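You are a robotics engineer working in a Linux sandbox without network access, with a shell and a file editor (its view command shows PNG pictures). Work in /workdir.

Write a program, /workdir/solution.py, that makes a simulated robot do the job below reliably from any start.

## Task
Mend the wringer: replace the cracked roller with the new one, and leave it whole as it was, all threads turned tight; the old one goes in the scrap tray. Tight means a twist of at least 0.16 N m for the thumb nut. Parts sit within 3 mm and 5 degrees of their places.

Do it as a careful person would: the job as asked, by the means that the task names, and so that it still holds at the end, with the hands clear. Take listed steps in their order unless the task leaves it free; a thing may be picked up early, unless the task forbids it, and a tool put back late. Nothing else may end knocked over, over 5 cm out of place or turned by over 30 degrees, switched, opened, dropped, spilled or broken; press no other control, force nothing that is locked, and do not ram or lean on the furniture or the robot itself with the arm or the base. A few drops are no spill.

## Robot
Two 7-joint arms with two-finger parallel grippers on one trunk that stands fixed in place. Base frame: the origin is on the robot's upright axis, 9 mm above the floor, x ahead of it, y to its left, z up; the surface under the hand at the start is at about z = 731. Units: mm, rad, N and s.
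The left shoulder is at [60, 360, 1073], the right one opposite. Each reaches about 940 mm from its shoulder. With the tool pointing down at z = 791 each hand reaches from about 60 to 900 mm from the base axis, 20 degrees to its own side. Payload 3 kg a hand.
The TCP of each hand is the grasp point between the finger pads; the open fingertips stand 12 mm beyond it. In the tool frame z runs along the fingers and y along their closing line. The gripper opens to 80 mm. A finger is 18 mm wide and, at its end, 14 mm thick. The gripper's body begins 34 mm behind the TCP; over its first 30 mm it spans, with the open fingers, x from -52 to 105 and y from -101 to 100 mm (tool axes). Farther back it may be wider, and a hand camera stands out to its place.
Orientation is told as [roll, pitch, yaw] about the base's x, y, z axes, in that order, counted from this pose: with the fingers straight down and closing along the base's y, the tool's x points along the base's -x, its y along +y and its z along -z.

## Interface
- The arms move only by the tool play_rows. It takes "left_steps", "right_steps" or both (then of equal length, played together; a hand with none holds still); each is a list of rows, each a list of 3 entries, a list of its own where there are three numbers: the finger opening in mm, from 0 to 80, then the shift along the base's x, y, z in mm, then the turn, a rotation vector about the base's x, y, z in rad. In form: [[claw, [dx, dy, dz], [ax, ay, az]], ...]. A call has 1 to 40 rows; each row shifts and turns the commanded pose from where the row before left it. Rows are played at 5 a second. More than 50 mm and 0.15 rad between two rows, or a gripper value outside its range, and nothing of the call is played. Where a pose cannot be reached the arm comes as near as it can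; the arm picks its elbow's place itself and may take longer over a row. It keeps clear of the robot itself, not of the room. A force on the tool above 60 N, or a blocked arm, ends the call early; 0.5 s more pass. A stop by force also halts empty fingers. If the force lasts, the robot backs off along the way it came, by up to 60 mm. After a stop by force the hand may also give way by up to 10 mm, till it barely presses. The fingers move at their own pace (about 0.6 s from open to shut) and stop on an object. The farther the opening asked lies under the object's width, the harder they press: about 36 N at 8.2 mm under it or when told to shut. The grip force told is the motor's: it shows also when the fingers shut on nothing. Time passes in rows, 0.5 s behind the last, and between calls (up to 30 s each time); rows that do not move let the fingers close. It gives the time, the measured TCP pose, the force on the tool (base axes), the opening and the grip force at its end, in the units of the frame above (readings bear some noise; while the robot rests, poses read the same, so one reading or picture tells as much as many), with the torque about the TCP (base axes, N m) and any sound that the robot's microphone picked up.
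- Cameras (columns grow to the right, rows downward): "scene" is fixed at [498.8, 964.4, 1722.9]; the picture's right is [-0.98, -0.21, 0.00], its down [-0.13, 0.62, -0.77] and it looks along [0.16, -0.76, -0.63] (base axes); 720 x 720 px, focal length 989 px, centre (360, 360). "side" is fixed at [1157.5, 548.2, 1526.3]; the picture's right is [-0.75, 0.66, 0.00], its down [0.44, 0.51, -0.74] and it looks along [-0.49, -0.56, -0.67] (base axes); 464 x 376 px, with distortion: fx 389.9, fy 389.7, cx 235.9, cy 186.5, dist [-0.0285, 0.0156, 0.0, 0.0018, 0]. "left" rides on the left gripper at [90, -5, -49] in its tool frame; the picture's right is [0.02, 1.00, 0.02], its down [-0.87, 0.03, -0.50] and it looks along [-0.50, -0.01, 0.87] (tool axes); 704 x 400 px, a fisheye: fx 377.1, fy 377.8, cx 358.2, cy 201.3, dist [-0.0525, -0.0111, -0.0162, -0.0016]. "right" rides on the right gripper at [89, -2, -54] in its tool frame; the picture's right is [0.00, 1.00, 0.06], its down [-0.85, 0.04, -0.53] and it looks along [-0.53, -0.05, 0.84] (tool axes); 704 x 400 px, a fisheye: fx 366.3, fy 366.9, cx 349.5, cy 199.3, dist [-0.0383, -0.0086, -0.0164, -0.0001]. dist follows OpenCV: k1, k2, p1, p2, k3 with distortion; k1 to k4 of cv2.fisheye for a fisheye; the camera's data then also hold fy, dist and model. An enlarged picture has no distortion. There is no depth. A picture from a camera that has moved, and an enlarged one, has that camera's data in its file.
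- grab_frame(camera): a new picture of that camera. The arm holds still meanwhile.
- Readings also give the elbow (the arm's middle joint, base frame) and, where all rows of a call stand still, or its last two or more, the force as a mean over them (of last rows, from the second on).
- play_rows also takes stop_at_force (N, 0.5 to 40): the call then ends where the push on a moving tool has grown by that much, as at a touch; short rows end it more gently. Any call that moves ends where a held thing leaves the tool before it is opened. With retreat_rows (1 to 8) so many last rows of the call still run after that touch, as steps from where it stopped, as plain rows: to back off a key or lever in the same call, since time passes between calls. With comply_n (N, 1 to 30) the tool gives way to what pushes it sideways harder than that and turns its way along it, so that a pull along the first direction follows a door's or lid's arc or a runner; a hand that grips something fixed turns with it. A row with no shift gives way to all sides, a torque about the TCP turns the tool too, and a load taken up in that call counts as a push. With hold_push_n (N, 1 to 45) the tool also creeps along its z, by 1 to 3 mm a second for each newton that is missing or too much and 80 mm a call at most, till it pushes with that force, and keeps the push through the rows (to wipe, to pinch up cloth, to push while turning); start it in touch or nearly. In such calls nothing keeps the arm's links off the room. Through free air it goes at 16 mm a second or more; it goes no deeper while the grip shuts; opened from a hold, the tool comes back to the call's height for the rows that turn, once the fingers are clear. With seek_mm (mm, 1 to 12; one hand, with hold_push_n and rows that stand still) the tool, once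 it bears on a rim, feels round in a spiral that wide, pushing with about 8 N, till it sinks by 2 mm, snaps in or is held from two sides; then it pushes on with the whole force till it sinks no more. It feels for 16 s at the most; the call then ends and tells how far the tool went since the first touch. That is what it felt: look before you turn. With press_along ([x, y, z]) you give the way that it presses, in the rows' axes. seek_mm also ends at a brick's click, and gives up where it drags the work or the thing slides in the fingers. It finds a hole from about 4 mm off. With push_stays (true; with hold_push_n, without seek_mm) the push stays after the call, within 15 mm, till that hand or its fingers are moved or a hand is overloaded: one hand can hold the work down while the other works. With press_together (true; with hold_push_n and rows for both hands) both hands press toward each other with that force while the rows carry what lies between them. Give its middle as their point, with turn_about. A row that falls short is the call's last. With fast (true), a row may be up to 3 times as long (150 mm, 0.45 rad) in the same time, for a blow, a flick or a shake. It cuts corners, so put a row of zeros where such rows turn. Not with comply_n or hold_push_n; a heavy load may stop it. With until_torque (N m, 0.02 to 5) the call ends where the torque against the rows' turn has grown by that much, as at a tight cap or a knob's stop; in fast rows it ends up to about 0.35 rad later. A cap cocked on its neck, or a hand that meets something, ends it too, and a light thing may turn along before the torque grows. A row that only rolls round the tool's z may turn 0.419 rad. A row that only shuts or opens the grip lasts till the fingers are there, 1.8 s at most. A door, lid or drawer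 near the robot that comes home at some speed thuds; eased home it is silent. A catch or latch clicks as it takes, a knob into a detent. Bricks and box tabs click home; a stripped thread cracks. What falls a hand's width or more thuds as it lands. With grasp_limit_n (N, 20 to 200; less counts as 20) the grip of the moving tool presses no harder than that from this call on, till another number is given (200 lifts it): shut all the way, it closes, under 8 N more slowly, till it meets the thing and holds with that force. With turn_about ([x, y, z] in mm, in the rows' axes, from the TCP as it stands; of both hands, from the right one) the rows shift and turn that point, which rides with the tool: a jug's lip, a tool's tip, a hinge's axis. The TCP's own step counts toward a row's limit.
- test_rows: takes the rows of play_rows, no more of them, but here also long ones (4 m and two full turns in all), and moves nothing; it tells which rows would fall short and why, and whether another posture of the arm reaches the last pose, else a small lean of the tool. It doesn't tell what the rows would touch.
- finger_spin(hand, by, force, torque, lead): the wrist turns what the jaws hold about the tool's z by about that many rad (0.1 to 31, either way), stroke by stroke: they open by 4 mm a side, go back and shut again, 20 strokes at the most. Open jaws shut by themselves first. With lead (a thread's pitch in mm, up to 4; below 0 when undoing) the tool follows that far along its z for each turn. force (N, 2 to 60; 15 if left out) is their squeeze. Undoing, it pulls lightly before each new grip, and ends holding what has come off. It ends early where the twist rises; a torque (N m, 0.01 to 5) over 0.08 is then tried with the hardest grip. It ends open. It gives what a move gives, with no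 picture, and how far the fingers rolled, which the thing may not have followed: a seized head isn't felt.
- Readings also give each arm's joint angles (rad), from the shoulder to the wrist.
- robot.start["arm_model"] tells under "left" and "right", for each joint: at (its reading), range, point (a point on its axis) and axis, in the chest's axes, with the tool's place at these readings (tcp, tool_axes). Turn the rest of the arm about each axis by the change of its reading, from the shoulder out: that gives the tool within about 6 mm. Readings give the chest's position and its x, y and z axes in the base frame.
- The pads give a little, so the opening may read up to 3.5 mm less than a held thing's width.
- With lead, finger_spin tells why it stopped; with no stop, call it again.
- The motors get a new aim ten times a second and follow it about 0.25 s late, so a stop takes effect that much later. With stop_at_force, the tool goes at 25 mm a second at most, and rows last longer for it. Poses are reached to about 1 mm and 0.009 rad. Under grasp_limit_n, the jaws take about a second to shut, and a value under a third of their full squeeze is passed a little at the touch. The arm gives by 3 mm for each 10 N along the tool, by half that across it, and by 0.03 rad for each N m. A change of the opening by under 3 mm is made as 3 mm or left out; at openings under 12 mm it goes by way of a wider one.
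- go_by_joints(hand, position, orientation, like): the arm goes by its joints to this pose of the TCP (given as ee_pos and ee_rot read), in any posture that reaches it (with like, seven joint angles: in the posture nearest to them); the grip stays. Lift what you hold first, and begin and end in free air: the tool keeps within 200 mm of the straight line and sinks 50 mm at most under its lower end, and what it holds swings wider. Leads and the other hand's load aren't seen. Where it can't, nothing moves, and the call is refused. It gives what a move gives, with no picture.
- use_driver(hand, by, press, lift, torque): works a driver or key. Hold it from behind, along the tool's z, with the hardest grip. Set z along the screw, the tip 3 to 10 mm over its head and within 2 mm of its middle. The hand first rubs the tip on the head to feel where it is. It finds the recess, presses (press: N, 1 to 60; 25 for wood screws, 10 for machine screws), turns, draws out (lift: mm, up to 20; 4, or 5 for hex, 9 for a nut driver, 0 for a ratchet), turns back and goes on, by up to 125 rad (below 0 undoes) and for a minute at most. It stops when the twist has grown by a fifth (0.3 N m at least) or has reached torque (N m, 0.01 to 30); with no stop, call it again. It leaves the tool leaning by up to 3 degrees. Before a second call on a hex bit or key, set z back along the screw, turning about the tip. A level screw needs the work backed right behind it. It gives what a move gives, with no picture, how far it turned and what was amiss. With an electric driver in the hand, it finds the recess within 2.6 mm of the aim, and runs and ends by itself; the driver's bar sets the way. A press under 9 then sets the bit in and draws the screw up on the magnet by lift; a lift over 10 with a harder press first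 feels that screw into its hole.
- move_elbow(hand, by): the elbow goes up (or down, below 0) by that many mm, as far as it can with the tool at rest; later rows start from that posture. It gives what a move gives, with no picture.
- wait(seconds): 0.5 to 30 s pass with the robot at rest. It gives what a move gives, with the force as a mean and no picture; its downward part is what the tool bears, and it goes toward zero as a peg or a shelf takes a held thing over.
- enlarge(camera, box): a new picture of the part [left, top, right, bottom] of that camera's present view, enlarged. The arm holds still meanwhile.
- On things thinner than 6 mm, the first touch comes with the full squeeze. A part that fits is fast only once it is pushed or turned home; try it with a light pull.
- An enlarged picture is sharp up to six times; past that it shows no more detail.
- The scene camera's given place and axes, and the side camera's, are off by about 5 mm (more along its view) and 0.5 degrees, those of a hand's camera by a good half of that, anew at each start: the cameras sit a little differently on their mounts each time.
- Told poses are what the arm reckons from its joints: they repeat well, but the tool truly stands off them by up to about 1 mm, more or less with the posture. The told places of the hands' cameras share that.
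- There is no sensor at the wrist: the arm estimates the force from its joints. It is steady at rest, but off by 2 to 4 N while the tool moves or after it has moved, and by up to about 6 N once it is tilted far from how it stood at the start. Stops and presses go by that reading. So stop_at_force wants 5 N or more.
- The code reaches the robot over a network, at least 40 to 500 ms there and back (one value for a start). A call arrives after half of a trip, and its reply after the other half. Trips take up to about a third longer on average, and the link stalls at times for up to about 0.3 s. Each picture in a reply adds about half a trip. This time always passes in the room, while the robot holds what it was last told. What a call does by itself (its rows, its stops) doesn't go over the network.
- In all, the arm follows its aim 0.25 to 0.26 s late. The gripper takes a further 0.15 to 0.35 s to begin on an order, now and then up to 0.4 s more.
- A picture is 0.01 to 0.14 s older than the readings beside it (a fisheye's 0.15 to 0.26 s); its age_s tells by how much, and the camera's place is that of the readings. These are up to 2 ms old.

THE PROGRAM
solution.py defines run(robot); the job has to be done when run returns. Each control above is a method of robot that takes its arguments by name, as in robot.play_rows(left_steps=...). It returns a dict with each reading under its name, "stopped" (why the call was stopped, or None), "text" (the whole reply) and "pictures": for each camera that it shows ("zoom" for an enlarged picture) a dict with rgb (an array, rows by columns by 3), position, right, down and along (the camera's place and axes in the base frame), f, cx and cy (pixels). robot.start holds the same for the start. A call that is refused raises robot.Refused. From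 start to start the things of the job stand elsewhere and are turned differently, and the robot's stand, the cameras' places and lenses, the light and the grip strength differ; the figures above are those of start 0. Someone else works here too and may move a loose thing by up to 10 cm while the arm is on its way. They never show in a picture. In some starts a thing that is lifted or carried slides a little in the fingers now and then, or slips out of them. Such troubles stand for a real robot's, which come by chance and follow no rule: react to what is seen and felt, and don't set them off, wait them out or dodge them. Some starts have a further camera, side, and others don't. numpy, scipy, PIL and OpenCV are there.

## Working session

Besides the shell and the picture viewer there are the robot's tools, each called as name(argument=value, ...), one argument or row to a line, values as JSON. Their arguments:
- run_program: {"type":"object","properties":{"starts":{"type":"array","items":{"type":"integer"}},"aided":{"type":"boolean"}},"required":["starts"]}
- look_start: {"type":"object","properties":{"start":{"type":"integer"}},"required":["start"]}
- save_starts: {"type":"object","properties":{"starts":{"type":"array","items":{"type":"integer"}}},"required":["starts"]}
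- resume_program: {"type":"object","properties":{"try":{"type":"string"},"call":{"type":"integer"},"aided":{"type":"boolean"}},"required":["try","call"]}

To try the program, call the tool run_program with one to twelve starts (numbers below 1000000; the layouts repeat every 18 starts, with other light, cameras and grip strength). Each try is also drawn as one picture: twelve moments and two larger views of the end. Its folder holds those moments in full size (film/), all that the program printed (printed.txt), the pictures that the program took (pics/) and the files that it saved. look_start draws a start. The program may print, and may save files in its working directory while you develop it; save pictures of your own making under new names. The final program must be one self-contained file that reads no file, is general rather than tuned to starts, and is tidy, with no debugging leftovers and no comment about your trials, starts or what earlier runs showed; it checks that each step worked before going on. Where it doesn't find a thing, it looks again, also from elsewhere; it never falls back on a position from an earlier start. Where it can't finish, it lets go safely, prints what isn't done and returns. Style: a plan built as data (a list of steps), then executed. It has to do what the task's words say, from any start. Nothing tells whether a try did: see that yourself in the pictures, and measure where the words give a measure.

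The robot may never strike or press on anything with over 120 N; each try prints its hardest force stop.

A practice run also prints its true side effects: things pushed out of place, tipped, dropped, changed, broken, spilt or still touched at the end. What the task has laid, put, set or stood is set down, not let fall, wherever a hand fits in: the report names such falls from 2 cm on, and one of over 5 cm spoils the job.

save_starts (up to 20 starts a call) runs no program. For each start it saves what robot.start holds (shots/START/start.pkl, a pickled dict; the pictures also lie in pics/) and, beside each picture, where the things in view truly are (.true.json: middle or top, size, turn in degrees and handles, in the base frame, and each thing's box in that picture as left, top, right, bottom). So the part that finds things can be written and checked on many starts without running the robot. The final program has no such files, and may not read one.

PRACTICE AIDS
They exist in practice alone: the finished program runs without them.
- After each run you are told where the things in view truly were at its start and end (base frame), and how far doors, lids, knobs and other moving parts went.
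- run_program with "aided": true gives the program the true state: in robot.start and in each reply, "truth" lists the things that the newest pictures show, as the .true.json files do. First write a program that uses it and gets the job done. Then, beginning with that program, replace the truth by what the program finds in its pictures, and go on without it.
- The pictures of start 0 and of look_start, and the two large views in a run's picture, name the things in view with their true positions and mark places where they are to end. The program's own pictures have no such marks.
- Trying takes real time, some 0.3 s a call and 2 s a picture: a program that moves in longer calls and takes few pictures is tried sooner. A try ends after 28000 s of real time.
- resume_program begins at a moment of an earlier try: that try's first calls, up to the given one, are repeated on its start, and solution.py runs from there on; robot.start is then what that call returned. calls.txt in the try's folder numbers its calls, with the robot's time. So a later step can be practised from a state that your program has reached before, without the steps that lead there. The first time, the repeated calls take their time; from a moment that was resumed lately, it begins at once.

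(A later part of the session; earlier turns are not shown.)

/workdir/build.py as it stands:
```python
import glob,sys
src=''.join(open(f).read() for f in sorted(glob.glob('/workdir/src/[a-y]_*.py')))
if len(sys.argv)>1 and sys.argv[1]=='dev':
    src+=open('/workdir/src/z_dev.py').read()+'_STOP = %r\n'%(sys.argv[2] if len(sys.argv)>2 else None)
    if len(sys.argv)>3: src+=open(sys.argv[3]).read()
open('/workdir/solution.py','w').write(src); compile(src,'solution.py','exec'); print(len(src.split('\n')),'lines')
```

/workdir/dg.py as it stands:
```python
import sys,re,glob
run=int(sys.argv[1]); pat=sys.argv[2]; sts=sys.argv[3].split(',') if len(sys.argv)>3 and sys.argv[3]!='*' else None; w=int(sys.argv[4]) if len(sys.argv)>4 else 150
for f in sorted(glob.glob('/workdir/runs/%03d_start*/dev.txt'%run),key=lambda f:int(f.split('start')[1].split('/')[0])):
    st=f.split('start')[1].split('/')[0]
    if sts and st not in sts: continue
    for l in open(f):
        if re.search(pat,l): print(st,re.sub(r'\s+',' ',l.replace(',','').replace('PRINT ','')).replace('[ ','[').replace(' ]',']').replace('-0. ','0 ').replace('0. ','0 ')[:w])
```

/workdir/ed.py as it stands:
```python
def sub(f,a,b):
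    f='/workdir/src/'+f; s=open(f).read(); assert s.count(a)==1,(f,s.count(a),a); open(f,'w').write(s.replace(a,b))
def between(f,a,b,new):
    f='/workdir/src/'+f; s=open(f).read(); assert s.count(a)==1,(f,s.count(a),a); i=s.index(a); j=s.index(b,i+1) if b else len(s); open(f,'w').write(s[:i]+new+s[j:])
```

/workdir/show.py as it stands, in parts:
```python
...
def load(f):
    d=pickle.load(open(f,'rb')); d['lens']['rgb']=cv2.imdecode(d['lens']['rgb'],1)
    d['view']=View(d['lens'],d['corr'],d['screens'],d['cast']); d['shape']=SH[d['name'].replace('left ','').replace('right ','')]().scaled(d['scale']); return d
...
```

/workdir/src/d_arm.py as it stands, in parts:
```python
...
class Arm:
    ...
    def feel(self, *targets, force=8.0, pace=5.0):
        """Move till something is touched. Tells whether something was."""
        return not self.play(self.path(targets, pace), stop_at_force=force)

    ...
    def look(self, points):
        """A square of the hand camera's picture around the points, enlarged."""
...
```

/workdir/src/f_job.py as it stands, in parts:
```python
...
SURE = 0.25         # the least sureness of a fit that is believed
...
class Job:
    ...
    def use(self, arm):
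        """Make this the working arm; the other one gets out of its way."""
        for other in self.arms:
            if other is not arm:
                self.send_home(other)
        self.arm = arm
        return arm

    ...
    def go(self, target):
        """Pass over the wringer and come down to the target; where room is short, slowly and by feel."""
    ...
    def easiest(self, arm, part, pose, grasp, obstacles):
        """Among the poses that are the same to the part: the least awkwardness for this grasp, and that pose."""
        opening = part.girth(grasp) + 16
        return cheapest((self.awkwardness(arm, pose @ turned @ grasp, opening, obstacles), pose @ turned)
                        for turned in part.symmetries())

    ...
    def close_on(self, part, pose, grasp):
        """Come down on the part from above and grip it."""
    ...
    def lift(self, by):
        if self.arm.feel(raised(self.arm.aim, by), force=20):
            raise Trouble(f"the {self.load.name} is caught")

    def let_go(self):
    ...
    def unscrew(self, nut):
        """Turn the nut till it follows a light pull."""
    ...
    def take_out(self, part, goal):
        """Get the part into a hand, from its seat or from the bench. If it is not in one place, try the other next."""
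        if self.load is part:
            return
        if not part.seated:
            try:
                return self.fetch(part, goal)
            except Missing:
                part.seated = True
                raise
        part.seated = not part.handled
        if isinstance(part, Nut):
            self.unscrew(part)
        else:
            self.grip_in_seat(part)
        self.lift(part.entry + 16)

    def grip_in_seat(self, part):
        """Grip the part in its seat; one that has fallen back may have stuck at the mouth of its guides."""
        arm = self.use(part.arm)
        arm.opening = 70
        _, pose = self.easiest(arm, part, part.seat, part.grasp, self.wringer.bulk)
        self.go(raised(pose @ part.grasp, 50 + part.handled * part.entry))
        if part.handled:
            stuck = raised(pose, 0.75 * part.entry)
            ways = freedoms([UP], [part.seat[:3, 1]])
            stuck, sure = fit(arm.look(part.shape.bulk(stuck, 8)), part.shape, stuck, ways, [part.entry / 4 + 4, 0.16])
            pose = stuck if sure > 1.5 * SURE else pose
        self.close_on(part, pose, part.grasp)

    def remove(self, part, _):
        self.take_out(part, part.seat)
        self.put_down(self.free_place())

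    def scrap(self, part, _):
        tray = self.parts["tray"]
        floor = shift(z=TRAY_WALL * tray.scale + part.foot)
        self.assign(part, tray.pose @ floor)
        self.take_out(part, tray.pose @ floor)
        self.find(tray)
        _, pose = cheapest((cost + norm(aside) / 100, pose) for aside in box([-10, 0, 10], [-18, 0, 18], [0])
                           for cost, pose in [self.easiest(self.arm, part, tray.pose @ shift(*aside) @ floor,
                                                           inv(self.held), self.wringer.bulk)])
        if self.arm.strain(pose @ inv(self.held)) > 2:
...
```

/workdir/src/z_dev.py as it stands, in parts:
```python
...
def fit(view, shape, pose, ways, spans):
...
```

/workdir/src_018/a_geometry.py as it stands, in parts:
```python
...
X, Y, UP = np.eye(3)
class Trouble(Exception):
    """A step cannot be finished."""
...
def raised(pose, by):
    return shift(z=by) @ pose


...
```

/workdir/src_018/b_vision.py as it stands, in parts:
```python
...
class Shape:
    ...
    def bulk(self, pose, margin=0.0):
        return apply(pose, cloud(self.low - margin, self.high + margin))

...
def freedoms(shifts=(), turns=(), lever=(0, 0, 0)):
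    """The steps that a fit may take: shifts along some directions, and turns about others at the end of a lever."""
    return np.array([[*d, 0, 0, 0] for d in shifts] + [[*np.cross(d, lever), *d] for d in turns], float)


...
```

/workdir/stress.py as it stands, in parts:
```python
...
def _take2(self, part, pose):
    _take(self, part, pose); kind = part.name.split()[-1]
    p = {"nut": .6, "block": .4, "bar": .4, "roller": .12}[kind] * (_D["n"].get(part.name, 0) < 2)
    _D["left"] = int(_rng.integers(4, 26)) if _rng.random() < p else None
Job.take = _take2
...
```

```bash
cd /workdir && python dg.py 21 "." 17 230 | tail -n +13 | grep -v "^17 FIT.*fit_lying" | head -40
```

```text
17  c11 t322.7 l 2 jaws [636.9 114.8 750.3] [-0.002 0.0 -1.977] F [-1.5 -0.3 -0.1] Tz -0.09 w 0.0 27.7 J [0.2 0.8 0.2 1.9 -0.2 0.5 -1.4] 
17 flip left nut: the fingers did not close on the left nut 
17  c12 t324.4 l 2 jaws [636.9 114.9 750.3] [-0.002 0.0 -1.977] F [-1.5 -0.3 -0.2] Tz -0.09 w 14.1 0.1 J [0.2 0.8 0.2 1.9 -0.2 0.5 -1.4] 
17  c13 t327.1 l 9 feel [636.5 114.2 789.7] [-0.002 0.0 -1.977] F [-0.9 1.3 -1.0] Tz -0.19 w 14.1 0.1 J [0.2 0.7 0.2 1.9 -0.2 0.6 -1.4] 
17 CHOOSE_GRASP left nut right [0 0 -10 3.14 0 0.] False 
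17  c14 t332.0 l 20 move [399.9 471.7 1082.0] [0.0 0.0 -0.003] F [-1.4 -0.1 0.5] Tz -0.14 w 14.1 0.0 J [-0.3 -0.6 0 2.6 0 1.1 -0.3] 
17  c16 t334.4 l 1 move [399.7 470.1 1083.0] [0.002 0.0 -0.005] F [-1.9 0.0 -0.9] Tz -0.24 w 14.1 0.1 J [-0.3 -0.6 0 2.6 0 1.1 -0.3] 
17  c17 t340.3 r 23 move [636.4 113.5 800.8] [-0.007 0.005 0.771] F [-0.9 -0.7 0.0] Tz 0.17 w 69.9 0.0 J [0.6 1. 0.1 1.3 -0.1 0.9 -0.] 
17  c20 t347.5 r 21 move [399.0 -470.1 1082.3] [-0.005 0.0 0.0] F [-0.4 0.0 -1.2] Tz -0.04 w 69.9 0.0 J [0.1 -0.7 -0.4 2.6 -0.2 1.2 -0.1] 
17  c21 t351.1 l 10 move [535.3 171.3 995.7] [0.0 -0.001 -0.401] F [-0.5 1.1 -0.7] Tz -0.13 w 79.8 0.0 J [0 0 0.4 2.3 0 0.9 -0.] 
17 CHOOSE_GRASP left nut right [0 0 -10 3.14 0 0.] False 
17  c25 t356.9 l 10 move [399.8 470.6 1083.2] [-0.001 -0.002 0.0] F [-2.1 1.2 -0.9] Tz -0.11 w 79.8 0.0 J [-0.3 -0.6 0 2.6 0 1.1 -0.3] 
17  c26 t362.4 r 23 move [588.8 151.1 799.9] [-0.005 0.003 1.176] F [2.2 -1.5 1.5] Tz 0.27 w 69.9 0.0 J [0.7 0.9 0.1 1.3 -0.1 0.9 -0.4] 
17  c29 t366.4 r 1 move [588.3 150.5 776.5] [-0.005 0.003 1.176] F [-0.1 0.4 0.3] Tz 0.1 w 44.1 0.1 J [0.7 1. 0.1 1.3 -0.1 0.8 -0.4] 
17  c30 t368.6 r 7 feel [588.6 150.5 749.2] [-0.005 0.003 1.176] F [2.0 -1.5 1.3] Tz 0.23 w 44.1 0.0 J [0.7 1. 0.1 1.3 -0.1 0.8 -0.4] 
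17  c31 t370.8 r 2 jaws [588.6 150.5 749.5] [-0.005 0.003 1.176] F [2.0 -1.4 1.3] Tz 0.23 w 27.0 35.6 J [0.7 1. 0.1 1.3 -0.1 0.8 -0.4] 
17 FIT 11 check_grip left nut q=0.75 d=[-0.32 0.19 0.03] [0 0 -0.] at [589.03 150.91 740.81] err [0.02 -0.09 -0.3] tilt 180 yaw 57.0/67 0.3s 
17  c33 t373.5 r 5 feel [588.3 150.6 770.1] [-0.005 0.003 1.176] F [0.3 -2.1 -3.8] Tz -0.09 w 27.0 36.3 J [0.7 1. 0.1 1.3 -0.1 0.8 -0.4] 
17  c34 t381.1 r 33 move [561.3 -1.7 1064.5] [1.566 -0.787 -0.002] F [-0.8 2.6 -2.2] Tz 0.3 w 27.0 35.9 J [0 0.2 0.3 2.2 1.8 1.3 -1.7] 
17  c36 t383.5 r 1 move [559.5 -0.2 1064.8] [1.564 -0.785 0.009] F [-1.0 0.4 -2.1] Tz 0.33 w 27.0 36.0 J [0 0.2 0.3 2.2 1.8 1.3 -1.7] 
17 FIT 12 check_grip left nut q=0.70 d=[0.78 -0.23 0.92] [0 0.44 -0.] at [560.39 9.51 1065.64] err [0.38 0.63 0.63] tilt 90 yaw 0.0/-0 0.4s 
17  c39 t390.9 l 19 move [559.7 58.8 1065.5] [-1.578 0.787 -0.011] F [-3.0 -1.3 4.0] Tz 0.38 w 48.9 0.2 J [0.1 0.2 0.2 2.2 1.7 1.4 -0.1] 
17  c40 t393.5 l 9 feel [560.2 15.8 1066.4] [-1.578 0.787 -0.002] F [-4.6 -0.7 3.4] Tz 0.45 w 48.9 0.1 J [0.1 0.2 0.2 2.2 1.8 1.3 -0.1] 
17  c41 t395.2 l 2 jaws [559.7 15.8 1066.3] [-1.576 0.785 -0.002] F [-4.9 -0.4 3.5] Tz 0.47 w 26.7 35.4 J [0.1 0.2 0.2 2.2 1.8 1.3 -0.1] 
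17  c42 t396.7 r 2 jaws [559.7 -0.2 1064.8] [1.564 -0.785 0.009] F [0.0 -0.7 -3.3] Tz 0.34 w 48.9 0.0 J [0 0.2 0.3 2.2 1.8 1.3 -1.7] 
17  c43 t398.1 r 3 move [559.7 -129.6 1065.4] [1.564 -0.785 0.007] F [-1.6 0.1 -2.4] Tz 0.11 w 48.9 0.0 J [-0.1 0.2 0.2 2.3 1.6 1.5 -1.7] 
17  c44 t402.9 r 19 move [399.6 -470.6 1082.5] [0.0 -0.002 -0.004] F [0.9 0.3 -1.5] Tz 0.07 w 48.9 0.1 J [-0.6 -0.6 0.3 2.6 0.2 1.1 -0.5] 
17 FIT 13 check_grip left nut q=0.76 d=[0.03 0.32 -0.8] [0 0 -0.] at [560.17 8.61 1065.42] err [0.17 -0.28 0.43] tilt 90 yaw 0.0/0 0.3s 
17  c46 t408.0 l 17 move [560.2 -0.9 1066.4] [-0.005 -0.002 -0.004] F [-0.1 0.0 0.4] Tz -0.13 w 26.7 35.8 J [0.5 0.2 0.1 1.8 0 1.1 0.6] 
17 FREE_PLACE left nut [645. 65. 744.61 0 0 -0.47] 
17  c47 t411.3 l 12 move [643.7 64.1 788.0] [-0.003 0.004 -0.468] F [-1.3 -0.5 0.2] Tz -0.04 w 26.7 35.9 J [0.4 0.7 0.1 1.8 -0.1 0.6 0.1] 
17  c49 t413.8 l 1 move [644.8 65.0 786.6] [-0.003 0.004 -0.468] F [-1.3 0.2 -0.2] Tz 0.02 w 26.7 36.2 J [0.4 0.7 0.1 1.8 -0.1 0.6 0.1] 
17 FIT 14 check_grip left nut q=0.86 d=[0.39 -0.23 -0.05] [0 -0.64 0.] at [646.01 64.36 779.25] err [0.02 0.35 -0.63] tilt 0 yaw -105.0/-27 0.3s 
17  c52 t417.5 l 3 move [644.0 64.7 761.9] [-0.003 0.004 -0.468] F [-0.4 -1.0 -0.2] Tz 0.0 w 26.7 36.0 J [0.4 0.8 0.1 1.8 -0.1 0.6 0.1] 
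17  c53 t420.5 l 12 feel [645.0 65.2 751.5] [0.007 -0.002 -0.468] F [-0.5 -0.2 0.7] Tz -0.05 w 26.7 36.0 J [0.4 0.8 0.1 1.7 -0.1 0.6 0.1] stopped in row 10 (left hand): the force on the tool changed by as much as was asked; the comma
17 SET_DOWN left nut -0.4 
17  c55 t423.5 l 2 jaws [644.6 65.8 751.4] [0.007 -0.002 -0.468] F [-1.7 0.0 0.9] Tz -0.08 w 41.7 0.0 J [0.4 0.8 0.1 1.7 -0.1 0.6 0.1] 
17  c56 t424.8 l 2 move [644.3 66.4 796.4] [0.007 -0.002 -0.468] F [-0.3 1.7 -0.4] Tz -0.07 w 41.7 0.1 J [0.4 0.7 0.1 1.8 -0.1 0.6 0.1] 
17 CHOOSE_GRASP left nut left [0 0 6.74 0 0 0.] True 
17  c57 t428.2 l 12 move [645.3 66.5 801.6] [-0.003 0.0 -0.468] F [-1.2 0.7 0.2] Tz -0.03 w 69.9 0.0 J [0.4 0.7 0.1 1.8 -0.1 0.7 0.1] 
```

```bash
cd /workdir; python dg.py 21 "check_grip|FLIPPED|CHOOSE|SET_DOWN|SLIDE" 17 140 | tail -n +9
```

```text
17 SET_DOWN left nut -0.4 
17 CHOOSE_GRASP left nut left [0 0 6.74 0 0 0.] True 
17 FIT 17 check_grip left nut q=0.83 d=[-0.32 -0.02 -0.16] [0 0 -0.] at [645.82 65.85 744.45] err [-0.18 -0.16 -0.44] tilt 0 yaw -105.0/-27 0.4
17 FIT 18 check_grip left nut q=0.77 d=[0.12 0.16 -0.09] [0 0.16 -0.] at [560.08 -6.34 1064.41] err [0.08 -0.23 -0.59] tilt 90 yaw 0.0/-0 0.3s 
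17 FIT 19 check_grip left nut q=0.59 d=[-0.8 0.02 -0.22] [0 0 -0.] at [559.37 -5.93 1064.41] err [-0.63 3.96 -0.59] tilt 90 yaw 0.0/0 0.4s 
17 FIT 20 check_grip left nut q=0.75 d=[1.01 -0.03 0.35] [0 0.9 -0.] at [644.93 115.3 775.28] err [-0.1 0.28 -0.84] tilt 179 yaw 27.0/39 0.3s 
17 SET_DOWN left nut -0.2 
17 FLIPPED -1.0 
17 CHOOSE_GRASP left nut right [0 0 -10 3.14 0 0.] False 
17 FIT 25 check_grip left nut q=0.74 d=[0.03 0.34 0.34] [0 0 0.] at [646.04 114.51 740.49] err [0.05 0.5 -0.62] tilt 180 yaw 27.0/45 0.4s 
17 FIT 26 check_grip left nut q=0.68 d=[-0.04 -0.45 0.05] [0 0.29 0.] at [560.3 9.36 1064.48] err [0.3 0.47 0.47] tilt 90 yaw 0.0/-0 0.3s 
17 FIT 27 check_grip left nut q=0.77 d=[0.07 0.07 -0.51] [0 0 0.] at [560.19 8.69 1064.14] err [0.19 -0.19 0.14] tilt 90 yaw 0.0/-0 0.4s 
17 FIT 28 check_grip left nut q=0.85 d=[-0.04 -0.01 -0.2] [0 -0.43 0.] at [644.86 64.67 779.28] err [-0.14 0.66 -0.6] tilt 0 yaw -99.0/-27 0.3s
17 SET_DOWN left nut 0.1 
17 CHOOSE_GRASP left nut left [0 0 6.74 0 0 0.] True 
17 FIT 31 check_grip left nut q=0.83 d=[-0.15 -0.23 0.33] [0 0 0.] at [644.96 65.47 744.94] err [-0.04 0.47 0.06] tilt 0 yaw -100.0/-27 0.4s 
17 FIT 32 check_grip left nut q=0.74 d=[0.06 0.28 -3.71] [0 0.83 -0.] at [767.36 171.28 952.34] err [0.36 0.3 -0.55] tilt 1 yaw -142.0/-67 0.3s
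17 SLIDE_IN left nut [0.07 -0.02 -0.58 0 0 0.] 
17 FIT 33 check_grip left nut q=0.74 d=[-0.05 -0.34 -0.01] [0 -0.18 0.] at [766.54 171.11 926.03] err [-0.47 0.11 -0.86] tilt 0 yaw -142.0/-67 
```

```bash
cd /workdir && for f in runs/01[1-7]_start*/dev.txt; do grep -B2 "slipped out" $f | grep -v "^FIT\|^--\|^FREE" | sed -E 's/ F \[.*Tz [-0-9.]+//; s/\[[-0-9., ]+\] w/w/; s/: it slipped.*//' | cut -c1-70 | tr '\n' '|' | sed "s#^#${f:5:12} #"; echo; done | grep -v '^$' | cut -c1-420
```

```text
011_start12/  c394 t795.1 l 5 feel [645.7, 166.0, 772.0] w 0.0 31.1 stopped in row |PRINT run down left nut|
012_start0/d  c376 t695.4 l 5 feel [684.2, 71.2, 767.1] w 9.2 0.1 stopped in row 5 |PRINT run down left nut|
012_start11/ PRINT SEAT old roller [ 0.08 -0.01 -2.12  0.    0.    0.  ]| c203 t441.1 r 12 feel [766.9, -110.1, 874.1] w 0.0 36.7 stopped in ro|PRINT scrap old roller| c468 t872.3 r 11 feel [775.4, 1.8, 991.3] w 25.2 52.3| c469 t875.2 r 10 move [614.9, 113.9, 815.9] w 0.0 39.8 heard: thud st|PRINT install left block|
012_start4/d  c166 t340.2 l 9 feel [775.8, 49.3, 954.1] w 26.5 60.9| c167 t343.5 l 13 move [755.8, 294.4, 836.5] w 0.0 46.9 heard: thud st|PRINT remove left block|
015_start4/d  c200 t432.0 r 5 feel [683.3, 132.0, 799.6] w 0.0 46.4 stopped in row |PRINT install new roller| c344 t740.1 l 5 feel [774.9, 213.5, 782.9] w 28.2 60.8| c345 t742.6 l 9 move [776.4, 79.0, 979.7] w 0.0 32.8 heard: thud stop|PRINT run down left nut| c366 t781.8 l 5 feel [773.1, 145.5, 783.7] w 28.2 60.5| c367 t783.9 l 8 move [774.9, 108.3, 985.6] w 0.0 45.0 heard: thud sto|PRINT run down left nut|
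015_start8/d  c328 t621.6 r 3 move [644.3, -195.7, 759.9] w 17.2 0.2|PRINT remove right nut|
015_start9/d  c382 t722.0 l 5 feel [654.5, 23.5, 769.0] w 28.3 32.1| c383 t723.5 l 9 move [654.4, 23.4, 913.6] w 0.0 25.3 stopped in row 4|PRINT run down left nut|
017_start105  c322 t583.2 r 5 feel [746.0, -544.1, 784.6] w 0.0 48.4 stopped in row|PRINT install bar|
017_start107  c255 t483.9 r 9 feel [658.8, -265.4, 810.7] w 36.0 40.1| c256 t486.6 r 11 move [530.7, -407.8, 988.7] w 0.0 23.1 heard: thud s|PRINT scrap old roller|
017_start111  c209 t497.5 l 5 feel [705.9, 172.8, 776.3] w 36.0 59.7| c210 t500.3 l 16 move [740.1, 58.4, 967.4] w 0.0 46.2 heard: thud, th|PRINT install new roller|
```

```bash
cd /workdir && python - <<'E'
from ed import *
between('f_job.py','        part.seated = not part.handled\n','    def remove(self','''        arm = self.use(part.arm)
        arm.opening = 70
        part.seated = not part.handled
        _, seat = self.easiest(arm, part, part.seat, part.grasp, self.wringer.bulk)
        pose = self.fallen_back(part, seat) if part.handled else seat
        if isinstance(part, Nut) and pose[2, 3] < seat[2, 3] + 2.5:
            self.unscrew(part)
        else:
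            self.go(raised(pose @ part.grasp, 50))
            self.close_on(part, pose, part.grasp)
        self.lift(part.entry + 16)

    def fallen_back(self, part, seat):
        """The pose of a part that fell over its seat: it may have stuck at the mouth of its guides."""
        self.go(raised(seat @ part.grasp, 50 + part.entry))
        stuck = raised(seat, 0.75 * part.entry)
        if part.round:
            ways, spans = freedoms([X, Y, UP]), [6, 6, 9]
        else:
            ways, spans = freedoms([UP], [seat[:3, 1]]), [part.entry / 4 + 4, 0.16]
        pose, sure = fit(self.arm.look(part.shape.bulk(stuck, 8)), part.shape, stuck, ways, spans)
        return pose if sure > (1 if part.round else 1.5) * SURE else seat

''')
sub('f_job.py','ways, spans = freedoms([UP], [seat[:3, 1]])','ways, spans = freedoms([UP], [part.seat[:3, 1]])')
sub('f_job.py','''        if self.arm.feel(raised(self.arm.aim, by), force=20):
            raise Trouble(f"the {self.load.name} is caught")
''','''        """Lift the load by feel. One that is caught is lowered again and given up."""
        arm, start = self.arm, self.arm.aim
        if arm.feel(raised(start, by), force=20):
            arm.feel(start, force=30)
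            arm.load_width = None
            raise Trouble(f"the {self.load.name} is caught")
''')
E
python dg.py 18 "DROP.*nut|PRINT.*nut|FOUND.*nut" 7 130 | head; grep -n "DROP" runs/018_start7/dev.txt | head
```

```text
7 DROP left nut [270.8 -18.62 164.31] 
7 remove left nut: it slipped out of the fingers 
7 FOUND left nut True [270 -18. 6.] up 1.0 truth ([270.0 -18.0 7.0] 0) ([-151.0 -0.0 190.0] 0) 
7 DROP right nut [-150.54 0.27 234.21] 
7 remove right nut: it slipped out of the fingers 
7 DROP right nut [-151.1 0.81 232.71] 
7 remove right nut: it slipped out of the fingers 
7 DROP left nut [149.99 -1.88 214.01] 
7 run down left nut: it slipped out of the fingers 
7 run down left nut: the left nut is not between the fingers 
89:DROP left nut [270.8  -18.62 164.31]
149:DROP right nut [-150.54    0.27  234.21]
161:DROP right nut [-151.1     0.81  232.71]
210:DROP right block [-299.16    1.18  154.11]
239:DROP right block [-373.48   13.26  149.91]
451:DROP bar [  0.31  -0.39 220.01]
467:DROP bar [  1.37  -0.97 212.51]
549:DROP left nut [149.99  -1.88 214.01]
```

```bash
cd /workdir && sed -i 's/p = {"nut": .6, "block": .4, "bar": .4, "roller": .12}/p = {"nut": .4, "block": .3, "bar": .3, "roller": .4}/; s/int(_rng.integers(4, 26))/int(_rng.integers(3, 16 if kind == "roller" or _rng.random() < .6 else 28))/' stress.py && python build.py dev none stress.py
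```

```text
1710 lines
```

run_program(
  starts=[1,3,4,5,7,8,9,10,11,14],
  aided=true,
)

```text
start 1: the program ran to its end; ended at 990 s after 500 calls; force stops 0; side effects: none; picture: runs/022_start1/film.png
truly, at the start (base frame, mm): new roller middle [650.0, 145.0, 764.0], turned -121.0 degrees; bearing block middle [777.0, 72.0, 888.0], turned -90.0 degrees; bearing block middle [775.0, -165.0, 888.0], turned -90.0 degrees; pressure bar middle [776.0, -47.0, 919.0], turned -90.0 degrees; thumb nut middle [778.0, 103.0, 934.0], turned -90.0 degrees; thumb nut middle [775.0, -197.0, 934.0], turned -90.0 degrees; cracked roller middle [776.0, -47.0, 859.0], turned -90.0 degrees; scrap tray top [629.0, -317.0, 749.0], turned -95.0 degrees; roller cradle middle [632.0, 214.0, 751.0], turned -118.0 degrees; wringer crank middle [776.0, -65.0, 822.0], turned to -0.0 degrees (shut 0.0, open 360.0); scrap tray middle [629.0, -317.0, 759.0], turned -95.0 degrees
truly, at the end (base frame, mm): new roller middle [777.0, -47.0, 858.0], turned -91.0 degrees; bearing block middle [777.0, 72.0, 888.0], turned -90.0 degrees; bearing block middle [665.0, -122.0, 758.0], turned 17.0 degrees; pressure bar middle [776.0, -475.0, 752.0], turned -102.0 degrees; thumb nut middle [794.0, 235.0, 751.0], turned -32.0 degrees; thumb nut middle [646.0, -94.0, 751.0], turned -120.0 degrees; cracked roller middle [625.0, -338.0, 768.0], turned -95.0 degrees; scrap tray top [630.0, -324.0, 749.0], turned -95.0 degrees; scrap tray middle [630.0, -324.0, 759.0], turned -95.0 degrees
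truly, parts that move: wringer crank turns from 0 (shut) to 360 (open) degrees: -0 at the start, -0 to -0 on the way, -0 at the end
remove right nut: it slipped out of the fingers
remove bar: it slipped out of the fingers
remove right block: it slipped out of the fingers
remove left block: something is under the left block
remove left block: something is under the left block
remove left block: something is under the left block
remove left block: something is under the left block
scrap old roller: it slipped out of the fingers
scrap old roller: the old roller is not to be found
scrap old roller: it slipped out of the fingers
scrap old roller: the roller did not come down on the tray's floor
install right block: it slipped out of the fingers
install right block: the fingers did not close on the right block
install right block: the fingers met something over the right block
install right block: the fingers met something over the right block
install right block: the fingers met something over the right block
install right block: the fingers met something over the right block
Not done: install right block, install bar, run down right nut, run down left nut, tighten

start 3: the program ran to its end; ended at 983 s after 433 calls; force stops 0; side effects: none; picture: runs/022_start3/film.png
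truly, at the start (base frame, mm): new roller middle [707.0, 174.0, 752.0], turned -88.0 degrees; bearing block middle [780.0, 44.0, 870.0], turned -90.0 degrees; bearing block middle [780.0, -181.0, 870.0], turned -90.0 degrees; pressure bar middle [780.0, -68.0, 900.0], turned -90.0 degrees; thumb nut middle [780.0, 74.0, 914.0], turned -90.0 degrees; thumb nut middle [780.0, -211.0, 914.0], turned -90.0 degrees; cracked roller middle [780.0, -68.0, 842.0], turned -90.0 degrees; scrap tray top [626.0, -374.0, 738.0], turned -80.0 degrees; roller cradle middle [636.0, 149.0, 740.0], turned -102.0 degrees
truly, at the end (base frame, mm): new roller middle [780.0, -68.0, 842.0], turned -90.0 degrees; bearing block middle [780.0, 45.0, 870.0], turned -90.0 degrees; bearing block middle [780.0, -181.0, 870.0], turned -90.0 degrees; pressure bar middle [781.0, -68.0, 900.0], turned -90.0 degrees; thumb nut middle [780.0, 74.0, 914.0], turned -82.0 degrees; thumb nut middle [780.0, -211.0, 914.0], turned -157.0 degrees; cracked roller middle [613.0, -380.0, 757.0], turned -80.0 degrees; scrap tray top [627.0, -374.0, 738.0], turned -80.0 degrees; scrap tray middle [627.0, -374.0, 748.0], turned -80.0 degrees
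truly, parts that move: wringer crank turns from 0 (shut) to 360 (open) degrees: -0 at the start, -0 to -0 on the way, -0 at the end
install new roller: it slipped out of the fingers
install bar: it slipped out of the fingers
The wringer is mended.

start 4: the program ran to its end; ended at 517 s after 308 calls; force stops 0; side effects: wringer nut1 on the floor; picture: runs/022_start4/film.png
truly, at the start (base frame, mm): new roller middle [679.0, 131.0, 767.0], turned -86.0 degrees; bearing block middle [775.0, 50.0, 891.0], turned -91.0 degrees; bearing block middle [773.0, -186.0, 891.0], turned -91.0 degrees; pressure bar middle [774.0, -68.0, 922.0], turned -91.0 degrees; thumb nut middle [776.0, 81.0, 936.0], turned -91.0 degrees; thumb nut middle [773.0, -217.0, 936.0], turned -91.0 degrees; cracked roller middle [774.0, -68.0, 862.0], turned -91.0 degrees; scrap tray top [627.0, -331.0, 752.0], turned -85.0 degrees; scrap tray middle [627.0, -331.0, 763.0], turned -85.0 degrees; wringer crank middle [774.0, -86.0, 826.0], turned to -0.0 degrees (shut 0.0, open 360.0)
truly, at the end (base frame, mm): new roller middle [679.0, 131.0, 767.0], turned -86.0 degrees; bearing block middle [775.0, 50.0, 891.0], turned -91.0 degrees; bearing block middle [773.0, -186.0, 891.0], turned -91.0 degrees; pressure bar middle [774.0, -68.0, 922.0], turned -91.0 degrees; thumb nut middle [774.0, 225.0, 755.0], turned 1.0 degrees; thumb nut middle [602.0, -254.0, 15.0], turned 103.0 degrees; cracked roller middle [774.0, -68.0, 862.0], turned -91.0 degrees; scrap tray top [627.0, -332.0, 752.0], turned -85.0 degrees; scrap tray middle [627.0, -332.0, 763.0], turned -85.0 degrees
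truly, parts that move: wringer crank turns from 0 (shut) to 360 (open) degrees: -0 at the start, -0 to -0 on the way, -0 at the end
remove left nut: it slipped out of the fingers
remove right nut: it slipped out of the fingers
remove right nut: the right nut is not to be found
remove right nut: the right nut is not between the fingers
remove right nut: the right nut is not to be found
remove right nut: the right nut is not between the fingers
remove right nut: the right nut is not to be found
Not done: remove right nut, remove bar, remove right block, remove left block, scrap old r

start 5: the program ran to its end; ended at 628 s after 428 calls; force stops 0; side effects: none; picture: runs/022_start5/film.png
truly, at the start (base frame, mm): new roller middle [675.0, 173.0, 758.0], turned -108.0 degrees; bearing block middle [770.0, 44.0, 870.0], turned -90.0 degrees; bearing block middle [770.0, -181.0, 870.0], turned -90.0 degrees; pressure bar middle [770.0, -69.0, 900.0], turned -90.0 degrees; thumb nut middle [770.0, 74.0, 913.0], turned -90.0 degrees; thumb nut middle [770.0, -211.0, 913.0], turned -90.0 degrees; cracked roller middle [770.0, -69.0, 842.0], turned -90.0 degrees; scrap tray top [631.0, -365.0, 738.0], turned -104.0 degrees; roller cradle middle [666.0, 144.0, 740.0], turned -108.0 degrees
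truly, at the end (base frame, mm): new roller middle [675.0, 173.0, 758.0], turned -108.0 degrees; bearing block middle [641.0, 524.0, 757.0], turned -90.0 degrees; bearing block middle [635.0, -54.0, 757.0], turned -90.0 degrees; pressure bar middle [775.0, -475.0, 741.0], turned -101.0 degrees; thumb nut middle [785.0, 235.0, 740.0], turned -26.0 degrees; thumb nut middle [654.0, -144.0, 740.0], turned -119.0 degrees; cracked roller middle [769.0, -69.0, 842.0], turned -90.0 degrees; scrap tray top [631.0, -365.0, 738.0], turned -104.0 degrees; scrap tray middle [631.0, -365.0, 748.0], turned -104.0 degrees
truly, parts that move: wringer crank turns from 0 (shut) to 360 (open) degrees: -0 at the start, -0 to -0 on the way, -0 at the end
remove right nut: it slipped out of the fingers
remove bar: it slipped out of the fingers
remove left block: it slipped out of the fingers
remove left block: nothing bears the left block
remove left block: something is under the left block
remove left block: something is under the left block
remove left block: something is under the left block
remove left block: nothing bears the left block
stand clear: nothing bears the left block
stand clear: nothing bears the left block
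Not done: remove left block, scrap old roller, install new roller, install left block, ins

start 7: the program ran to its end; ended at 6541 s after 1795 calls; force stops 0; side effects: wringer nut0 was dropped, not set down; wringer nut1 was dropped, not set down; picture: runs/022_start7/film.png
truly, at the start (base frame, mm): new roller middle [634.0, 213.0, 757.0], turned -118.0 degrees; bearing block middle [767.0, 132.0, 876.0], turned -86.0 degrees; bearing block middle [783.0, -105.0, 876.0], turned -86.0 degrees; pressure bar middle [775.0, 13.0, 907.0], turned -86.0 degrees; thumb nut middle [765.0, 164.0, 921.0], turned -86.0 degrees; thumb nut middle [786.0, -137.0, 921.0], turned -86.0 degrees; cracked roller middle [775.0, 13.0, 846.0], turned -86.0 degrees; scrap tray top [650.0, -269.0, 736.0], turned -99.0 degrees
truly, at the end (base frame, mm): new roller middle [634.0, 213.0, 757.0], turned -118.0 degrees; bearing block middle [768.0, 132.0, 876.0], turned -86.0 degrees; bearing block middle [783.0, -106.0, 878.0], turned -86.0 degrees; pressure bar middle [636.0, 407.0, 739.0], turned -109.0 degrees; thumb nut middle [776.0, 295.0, 738.0], turned 138.0 degrees; thumb nut middle [654.0, -45.0, 738.0], turned 74.0 degrees; cracked roller middle [776.0, 13.0, 846.0], turned -86.0 degrees; scrap tray top [650.0, -269.0, 736.0], turned -99.0 degrees
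truly, parts that move: wringer crank turns from 0 (shut) to 360 (open) degrees: -0 at the start, -0 to -0 on the way, -0 at the end
remove left nut: it slipped out of the fingers
remove right nut: it slipped out of the fingers
remove right nut: it slipped out of the fingers
remove right block: it slipped out of the fingers
remove right block: the right block cannot be picked up
remove right block: the right block cannot be picked up
remove right block: the right block cannot be picked up
remove right block: the right block cannot be picked up
remove right block: the right block cannot be picked up
Not done: remove right block, remove left block, scrap old roller, install new roller, ins

start 8: the program ran to its end; ended at 5391 s after 1556 calls; force stops 0; side effects: none; picture: runs/022_start8/film.png
truly, at the start (base frame, mm): new roller middle [664.0, 201.0, 760.0], turned -93.0 degrees; bearing block middle [793.0, -30.0, 877.0], turned -96.0 degrees; bearing block middle [767.0, -264.0, 877.0], turned -96.0 degrees; pressure bar middle [780.0, -147.0, 908.0], turned -96.0 degrees; thumb nut middle [797.0, 1.0, 922.0], turned -96.0 degrees; thumb nut middle [764.0, -295.0, 922.0], turned -96.0 degrees; cracked roller middle [780.0, -147.0, 848.0], turned -96.0 degrees; scrap tray top [617.0, -420.0, 738.0], turned -100.0 degrees; roller cradle middle [664.0, 201.0, 741.0], turned -93.0 degrees
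truly, at the end (base frame, mm): new roller middle [664.0, 201.0, 760.0], turned -93.0 degrees; bearing block middle [793.0, -29.0, 877.0], turned -96.0 degrees; bearing block middle [665.0, -135.0, 758.0], turned -154.0 degrees; pressure bar middle [735.0, -575.0, 742.0], turned -97.0 degrees; thumb nut middle [664.0, -55.0, 741.0], turned -162.0 degrees; thumb nut middle [655.0, -205.0, 741.0], turned 115.0 degrees; cracked roller middle [781.0, -147.0, 848.0], turned -96.0 degrees; scrap tray top [617.0, -420.0, 738.0], turned -100.0 degrees; scrap tray middle [617.0, -420.0, 749.0], turned -100.0 degrees
truly, parts that move: wringer crank turns from 0 (shut) to 360 (open) degrees: -0 at the start, -0 to -0 on the way, -0 at the end
remove right block: it slipped out of the fingers
remove right block: it slipped out of the fingers
remove left block: it slipped out of the fingers
remove left block: the fingers did not close on the left block
remove left block: the left block cannot be picked up
remove left block: the left block cannot be picked up
remove left block: the left block cannot be picked up
remove left block: the left block cannot be picked up
Not done: remove left block, scrap old roller, install new roller, install left block, ins

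start 9: the program ran to its end; ended at 538 s after 341 calls; force stops 0; side effects: wringer nut1 on the floor; picture: runs/022_start9/film.png
truly, at the start (base frame, mm): new roller middle [724.0, 217.0, 750.0], turned -84.0 degrees; bearing block middle [770.0, -43.0, 874.0], turned -97.0 degrees; bearing block middle [742.0, -277.0, 874.0], turned -97.0 degrees; pressure bar middle [756.0, -160.0, 905.0], turned -97.0 degrees; thumb nut middle [774.0, -12.0, 920.0], turned -97.0 degrees; thumb nut middle [738.0, -309.0, 920.0], turned -97.0 degrees; cracked roller middle [756.0, -160.0, 845.0], turned -97.0 degrees; scrap tray top [595.0, -419.0, 735.0], turned -79.0 degrees; scrap tray middle [595.0, -419.0, 746.0], turned -79.0 degrees; wringer crank middle [754.0, -178.0, 809.0], turned to -0.0 degrees (shut 0.0, open 360.0)
truly, at the end (base frame, mm): new roller middle [724.0, 217.0, 750.0], turned -84.0 degrees; bearing block middle [770.0, -43.0, 874.0], turned -97.0 degrees; bearing block middle [742.0, -277.0, 874.0], turned -97.0 degrees; pressure bar middle [755.0, -160.0, 905.0], turned -97.0 degrees; thumb nut middle [656.0, 24.0, 738.0], turned -22.0 degrees; thumb nut middle [666.0, 195.0, -2.0], turned -176.0 degrees; cracked roller middle [756.0, -160.0, 845.0], turned -97.0 degrees; scrap tray top [595.0, -419.0, 735.0], turned -79.0 degrees; scrap tray middle [595.0, -419.0, 746.0], turned -79.0 degrees
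truly, parts that move: wringer crank turns from 0 (shut) to 360 (open) degrees: -0 at the start, -0 to -0 on the way, -0 at the end
remove left nut: it slipped out of the fingers
remove right nut: it slipped out of the fingers
remove right nut: the right nut is not to be found
remove right nut: the right nut is not between the fingers
remove right nut: the right nut is not to be found
remove right nut: the right nut is not between the fingers
remove right nut: the right nut is not to be found
Not done: remove right nut, remove bar, remove right block, remove left block, scrap old r

start 10: the program ran to its end; ended at 492 s after 318 calls; force stops 0; side effects: none; picture: runs/022_start10/film.png
truly, at the start (base frame, mm): new roller middle [623.0, 312.0, 752.0], turned -87.0 degrees; bearing block middle [763.0, 165.0, 871.0], turned -83.0 degrees; bearing block middle [790.0, -60.0, 871.0], turned -83.0 degrees; pressure bar middle [776.0, 52.0, 901.0], turned -83.0 degrees; thumb nut middle [760.0, 195.0, 915.0], turned -83.0 degrees; thumb nut middle [793.0, -90.0, 915.0], turned -83.0 degrees; cracked roller middle [776.0, 52.0, 843.0], turned -83.0 degrees; scrap tray top [656.0, -242.0, 738.0], turned -88.0 degrees; scrap tray middle [656.0, -242.0, 748.0], turned -88.0 degrees; roller cradle middle [581.0, 285.0, 740.0], turned -87.0 degrees
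truly, at the end (base frame, mm): new roller middle [623.0, 312.0, 752.0], turned -87.0 degrees; bearing block middle [763.0, 165.0, 871.0], turned -83.0 degrees; bearing block middle [789.0, -60.0, 871.0], turned -83.0 degrees; pressure bar middle [776.0, 52.0, 901.0], turned -83.0 degrees; thumb nut middle [645.0, 115.0, 740.0], turned -154.0 degrees; thumb nut middle [150.0, -127.0, 52.0], turned -96.0 degrees; cracked roller middle [777.0, 52.0, 843.0], turned -83.0 degrees; scrap tray top [656.0, -242.0, 738.0], turned -88.0 degrees; roller cradle middle [581.0, 285.0, 740.0], turned -87.0 degrees
truly, parts that move: wringer crank turns from 0 (shut) to 360 (open) degrees: -0 at the start, -0 to -0 on the way, -0 at the end
remove left nut: it slipped out of the fingers
remove right nut: it slipped out of the fingers
remove right nut: the right nut is not to be found
remove right nut: the right nut is not between the fingers
remove right nut: the right nut is not to be found
remove right nut: the right nut is not between the fingers
remove right nut: the right nut is not to be found
Not done: remove right nut, remove bar, remove right block, remove left block, scrap old r

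start 11: the program ran to its end; ended at 796 s after 369 calls; force stops 0; side effects: wringer old was dropped, not set down; picture: runs/022_start11/film.png
truly, at the start (base frame, mm): new roller middle [708.0, 208.0, 755.0], turned -107.0 degrees; bearing block middle [775.0, 2.0, 870.0], turned -94.0 degrees; bearing block middle [760.0, -222.0, 870.0], turned -94.0 degrees; pressure bar middle [768.0, -110.0, 899.0], turned -94.0 degrees; thumb nut middle [777.0, 32.0, 913.0], turned -94.0 degrees; thumb nut middle [758.0, -252.0, 913.0], turned -94.0 degrees; cracked roller middle [768.0, -110.0, 842.0], turned -94.0 degrees; scrap tray top [615.0, -373.0, 737.0], turned -105.0 degrees; roller cradle middle [751.0, 256.0, 739.0], turned -66.0 degrees; wringer crank middle [766.0, -127.0, 807.0], turned to -0.0 degrees (shut 0.0, open 360.0)
truly, at the end (base frame, mm): new roller middle [708.0, 208.0, 755.0], turned -107.0 degrees; bearing block middle [634.0, -58.0, 753.0], turned 173.0 degrees; bearing block middle [747.0, -396.0, 756.0], turned -94.0 degrees; pressure bar middle [604.0, 65.0, 740.0], turned -94.0 degrees; thumb nut middle [654.0, 15.0, 739.0], turned -50.0 degrees; thumb nut middle [646.0, -155.0, 739.0], turned -82.0 degrees; cracked roller middle [709.0, -162.0, 809.0], turned -28.0 degrees; scrap tray top [615.0, -373.0, 737.0], turned -105.0 degrees; scrap tray middle [615.0, -373.0, 747.0], turned -105.0 degrees
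truly, parts that move: wringer crank turns from 0 (shut) to 360 (open) degrees: -0 at the start, -0 to 1.6 on the way, 1.6 at the end
remove right nut: it slipped out of the fingers
scrap old roller: it slipped out of the fingers
scrap old roller: it slipped out of the fingers
scrap old roller: the old roller is not to be found
scrap old roller: the fingers did not close on the old roller
scrap old roller: the old roller is not to be found
scrap old roller: the fingers did not close on the old roller
Not done: scrap old roller, install new roller, install left block, install right block, i

start 14: the program ran to its end; ended at 1185 s after 527 calls; force stops 0; side effects: wringer nut1 on the floor; picture: runs/022_start14/film.png
truly, at the start (base frame, mm): new roller middle [684.0, 335.0, 772.0], turned -99.0 degrees; bearing block middle [783.0, 100.0, 889.0], turned -88.0 degrees; bearing block middle [793.0, -136.0, 889.0], turned -88.0 degrees; pressure bar middle [788.0, -18.0, 920.0], turned -88.0 degrees; thumb nut middle [782.0, 132.0, 934.0], turned -88.0 degrees; thumb nut middle [794.0, -167.0, 934.0], turned -88.0 degrees; cracked roller middle [788.0, -18.0, 860.0], turned -88.0 degrees; scrap tray top [655.0, -295.0, 750.0], turned -85.0 degrees; scrap tray middle [655.0, -295.0, 761.0], turned -85.0 degrees
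truly, at the end (base frame, mm): new roller middle [788.0, -18.0, 860.0], turned -88.0 degrees; bearing block middle [784.0, 100.0, 889.0], turned 92.0 degrees; bearing block middle [793.0, -136.0, 889.0], turned -88.0 degrees; pressure bar middle [789.0, -18.0, 920.0], turned -88.0 degrees; thumb nut middle [665.0, 85.0, 753.0], turned 73.0 degrees; thumb nut middle [335.0, -2056.0, 21.0], turned -76.0 degrees; cracked roller middle [657.0, -296.0, 770.0], turned -86.0 degrees; scrap tray top [655.0, -294.0, 750.0], turned -85.0 degrees
truly, parts that move: wringer crank turns from 0 (shut) to 360 (open) degrees: -0 at the start, -0 to -0 on the way, -0 at the end
scrap old roller: the roller did not come down on the tray's floor
install left block: it slipped out of the fingers
run down right nut: it slipped out of the fingers
run down right nut: the right nut is not between the fingers
run down right nut: the right nut is not to be found
run down right nut: the right nut is not between the fingers
run down right nut: the right nut is not to be found
run down right nut: the right nut is not between the fingers
Not done: run down right nut, run down left nut, tighten left nut, tighten right nut
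```

```bash
cd /workdir
python dg.py 22 "DROP|FOUND|SET_DOWN.*block|CHOOSE.*block|FREE.*block|check_grip.*left block" 5 150 | tail -n +5 | head -40
```

```text
5 SET_DOWN right block 0.2 
5 FIT 29 check_grip left block q=0.80 d=[-0.54 -0.01 -1.08] [0 0 -0.] at [769.99 43.46 884.49] err [-0.04 -0.54 -0.54] tilt 0 yaw -90.0/90 0.4s 
5 FREE_PLACE left block [605. 275. 771.43 0 0 1.57] 
5 DROP left block [344.25 164.85 172.74] 
5 FOUND left block True [352. 125. 13.] up 0.0 truth ([353.0 126.0 13.0] 90) ([15.0 135.0 23.0] 0) 
5 CHOOSE_GRASP left block left [0 4.5 0 -1.53 -1.53 -0.96] False 
5 FIT 43 check_grip left block q=0.79 d=[-0.26 -0.24 0.69] [0 0 0.] at [660.89 283.44 746.77] err [1.86 -0.44 -0.23] tilt 90 yaw -90.0/90 0.4s 
5 FREE_PLACE left block [620.03 354.86 747.01 1.21 1.2 1.2] 
5 FIT 44 check_grip left block q=0.82 d=[0.47 0.03 0.2] [-0.12 0 -0.] at [620.69 355.11 782.7] err [1.67 0.23 -0.33] tilt 90 yaw -90.0/90 0.4s 
5 DROP left block [423.55 151.34 20.64] 
5 FIT 45 check_grip left block q=0.86 d=[0.05 -3.78 3.58] [-0.53 0 -0.] at [664.27 283.14 778.19] err [1.24 -0.62 -0.95] tilt 90 yaw -90.0/89 0.4s 
5 SET_DOWN left block 0.4 
5 FOUND left block True [352. 124. 13.] up 0.0 truth ([353.0 126.0 13.0] 90) ([15.0 135.0 23.0] 0) 
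5 CHOOSE_GRASP left block left [0 4.5 0 -1.53 -1.53 -0.96] False 
5 FIT 59 check_grip left block q=0.85 d=[-0.04 -0.1 0.03] [0 0 -0.] at [660.5 283.48 746.9] err [1.47 0.53 -0.1] tilt 90 yaw -90.0/90 0.4s 
5 FREE_PLACE left block [620.03 354.89 747.01 1.21 1.2 1.2] 
5 FIT 60 check_grip left block q=0.84 d=[0.36 -0.2 0.13] [-0.14 0 0.] at [619.81 355.24 781.] err [1.78 0.33 -0.94] tilt 90 yaw -90.0/90 0.4s 
5 SET_DOWN left block -0.0 
5 FOUND left block True [423. 165. 13.] up 0.0 truth ([424.0 166.0 13.0] 90) ([15.0 135.0 23.0] 0) 
5 CHOOSE_GRASP left block left [0 4.5 1.5 -0.82 0.82 1.41] False 
5 FIT 74 check_grip left block q=0.78 d=[0.97 2.62 3.9] [0 0 -0.] at [621.91 356.72 749.62] err [12.88 1.91 2.62] tilt 90 yaw -89.0/89 0.4s 
5 FREE_PLACE left block [605. 285. 771.43 0 0 2.34] 
5 FIT 75 check_grip left block q=0.91 d=[-0.02 -0.55 0.01] [0.03 0 0.] at [604.19 285.62 805.9] err [-1.75 -0.44 12.87] tilt 2 yaw -46.0/134 0.3s 
5 SET_DOWN left block 13.6 
5 FREE_PLACE left block [635. 385. 771.43 0 0 2.35] 
5 FIT 76 check_grip left block q=0.92 d=[0.13 -0.78 -3.29] [-0.03 0 -0.] at [634.84 386.69 802.31] err [-2.19 0.69 9.28] tilt 2 yaw -45.0/135 0.3s 
5 SET_DOWN left block 10.3 
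5 FREE_PLACE left block [775. 415. 771.43 0 0 1.57] 
5 FIT 77 check_grip left block q=0.93 d=[-0.04 0.01 -0.11] [0 0 0.] at [774.75 416.55 805.4] err [-1.21 1.55 9.37] tilt 2 yaw -90.0/90 0.4s 
5 SET_DOWN left block 10.3 
5 FREE_PLACE left block [705. 485. 771.43 0 0 1.58] 
5 FIT 78 check_grip left block q=0.93 d=[-0.17 -0.37 -3.27] [0.29 0 0.] at [705.01 485.25 802.83] err [-1.12 2.25 6.8] tilt 2 yaw -90.0/90 0.4s 
5 FREE_PLACE left block [685. 485. 771.43 0 0 1.57] 
5 FIT 79 check_grip left block q=0.89 d=[-0.41 0.44 -0.01] [0 0 -0.] at [684.9 485.54 806.34] err [-1.05 1.54 6.31] tilt 2 yaw -90.0/90 0.3s 
5 FREE_PLACE left block [685. 485. 771.43 0 0 1.58] 
5 FIT 80 check_grip left block q=0.93 d=[0.05 0 -0.06] [0 0 0.] at [684.75 485.68 806.39] err [-1.21 1.62 6.36] tilt 2 yaw -90.0/90 0.4s 
5 FIT 81 check_grip left block q=0.90 d=[-0.09 0.19 -0.02] [0 0 -0.] at [640.39 525.45 855.99] err [-0.89 1.45 5.96] tilt 2 yaw -90.0/90 0.4s 
5 SET_DOWN left block 7.0 
```

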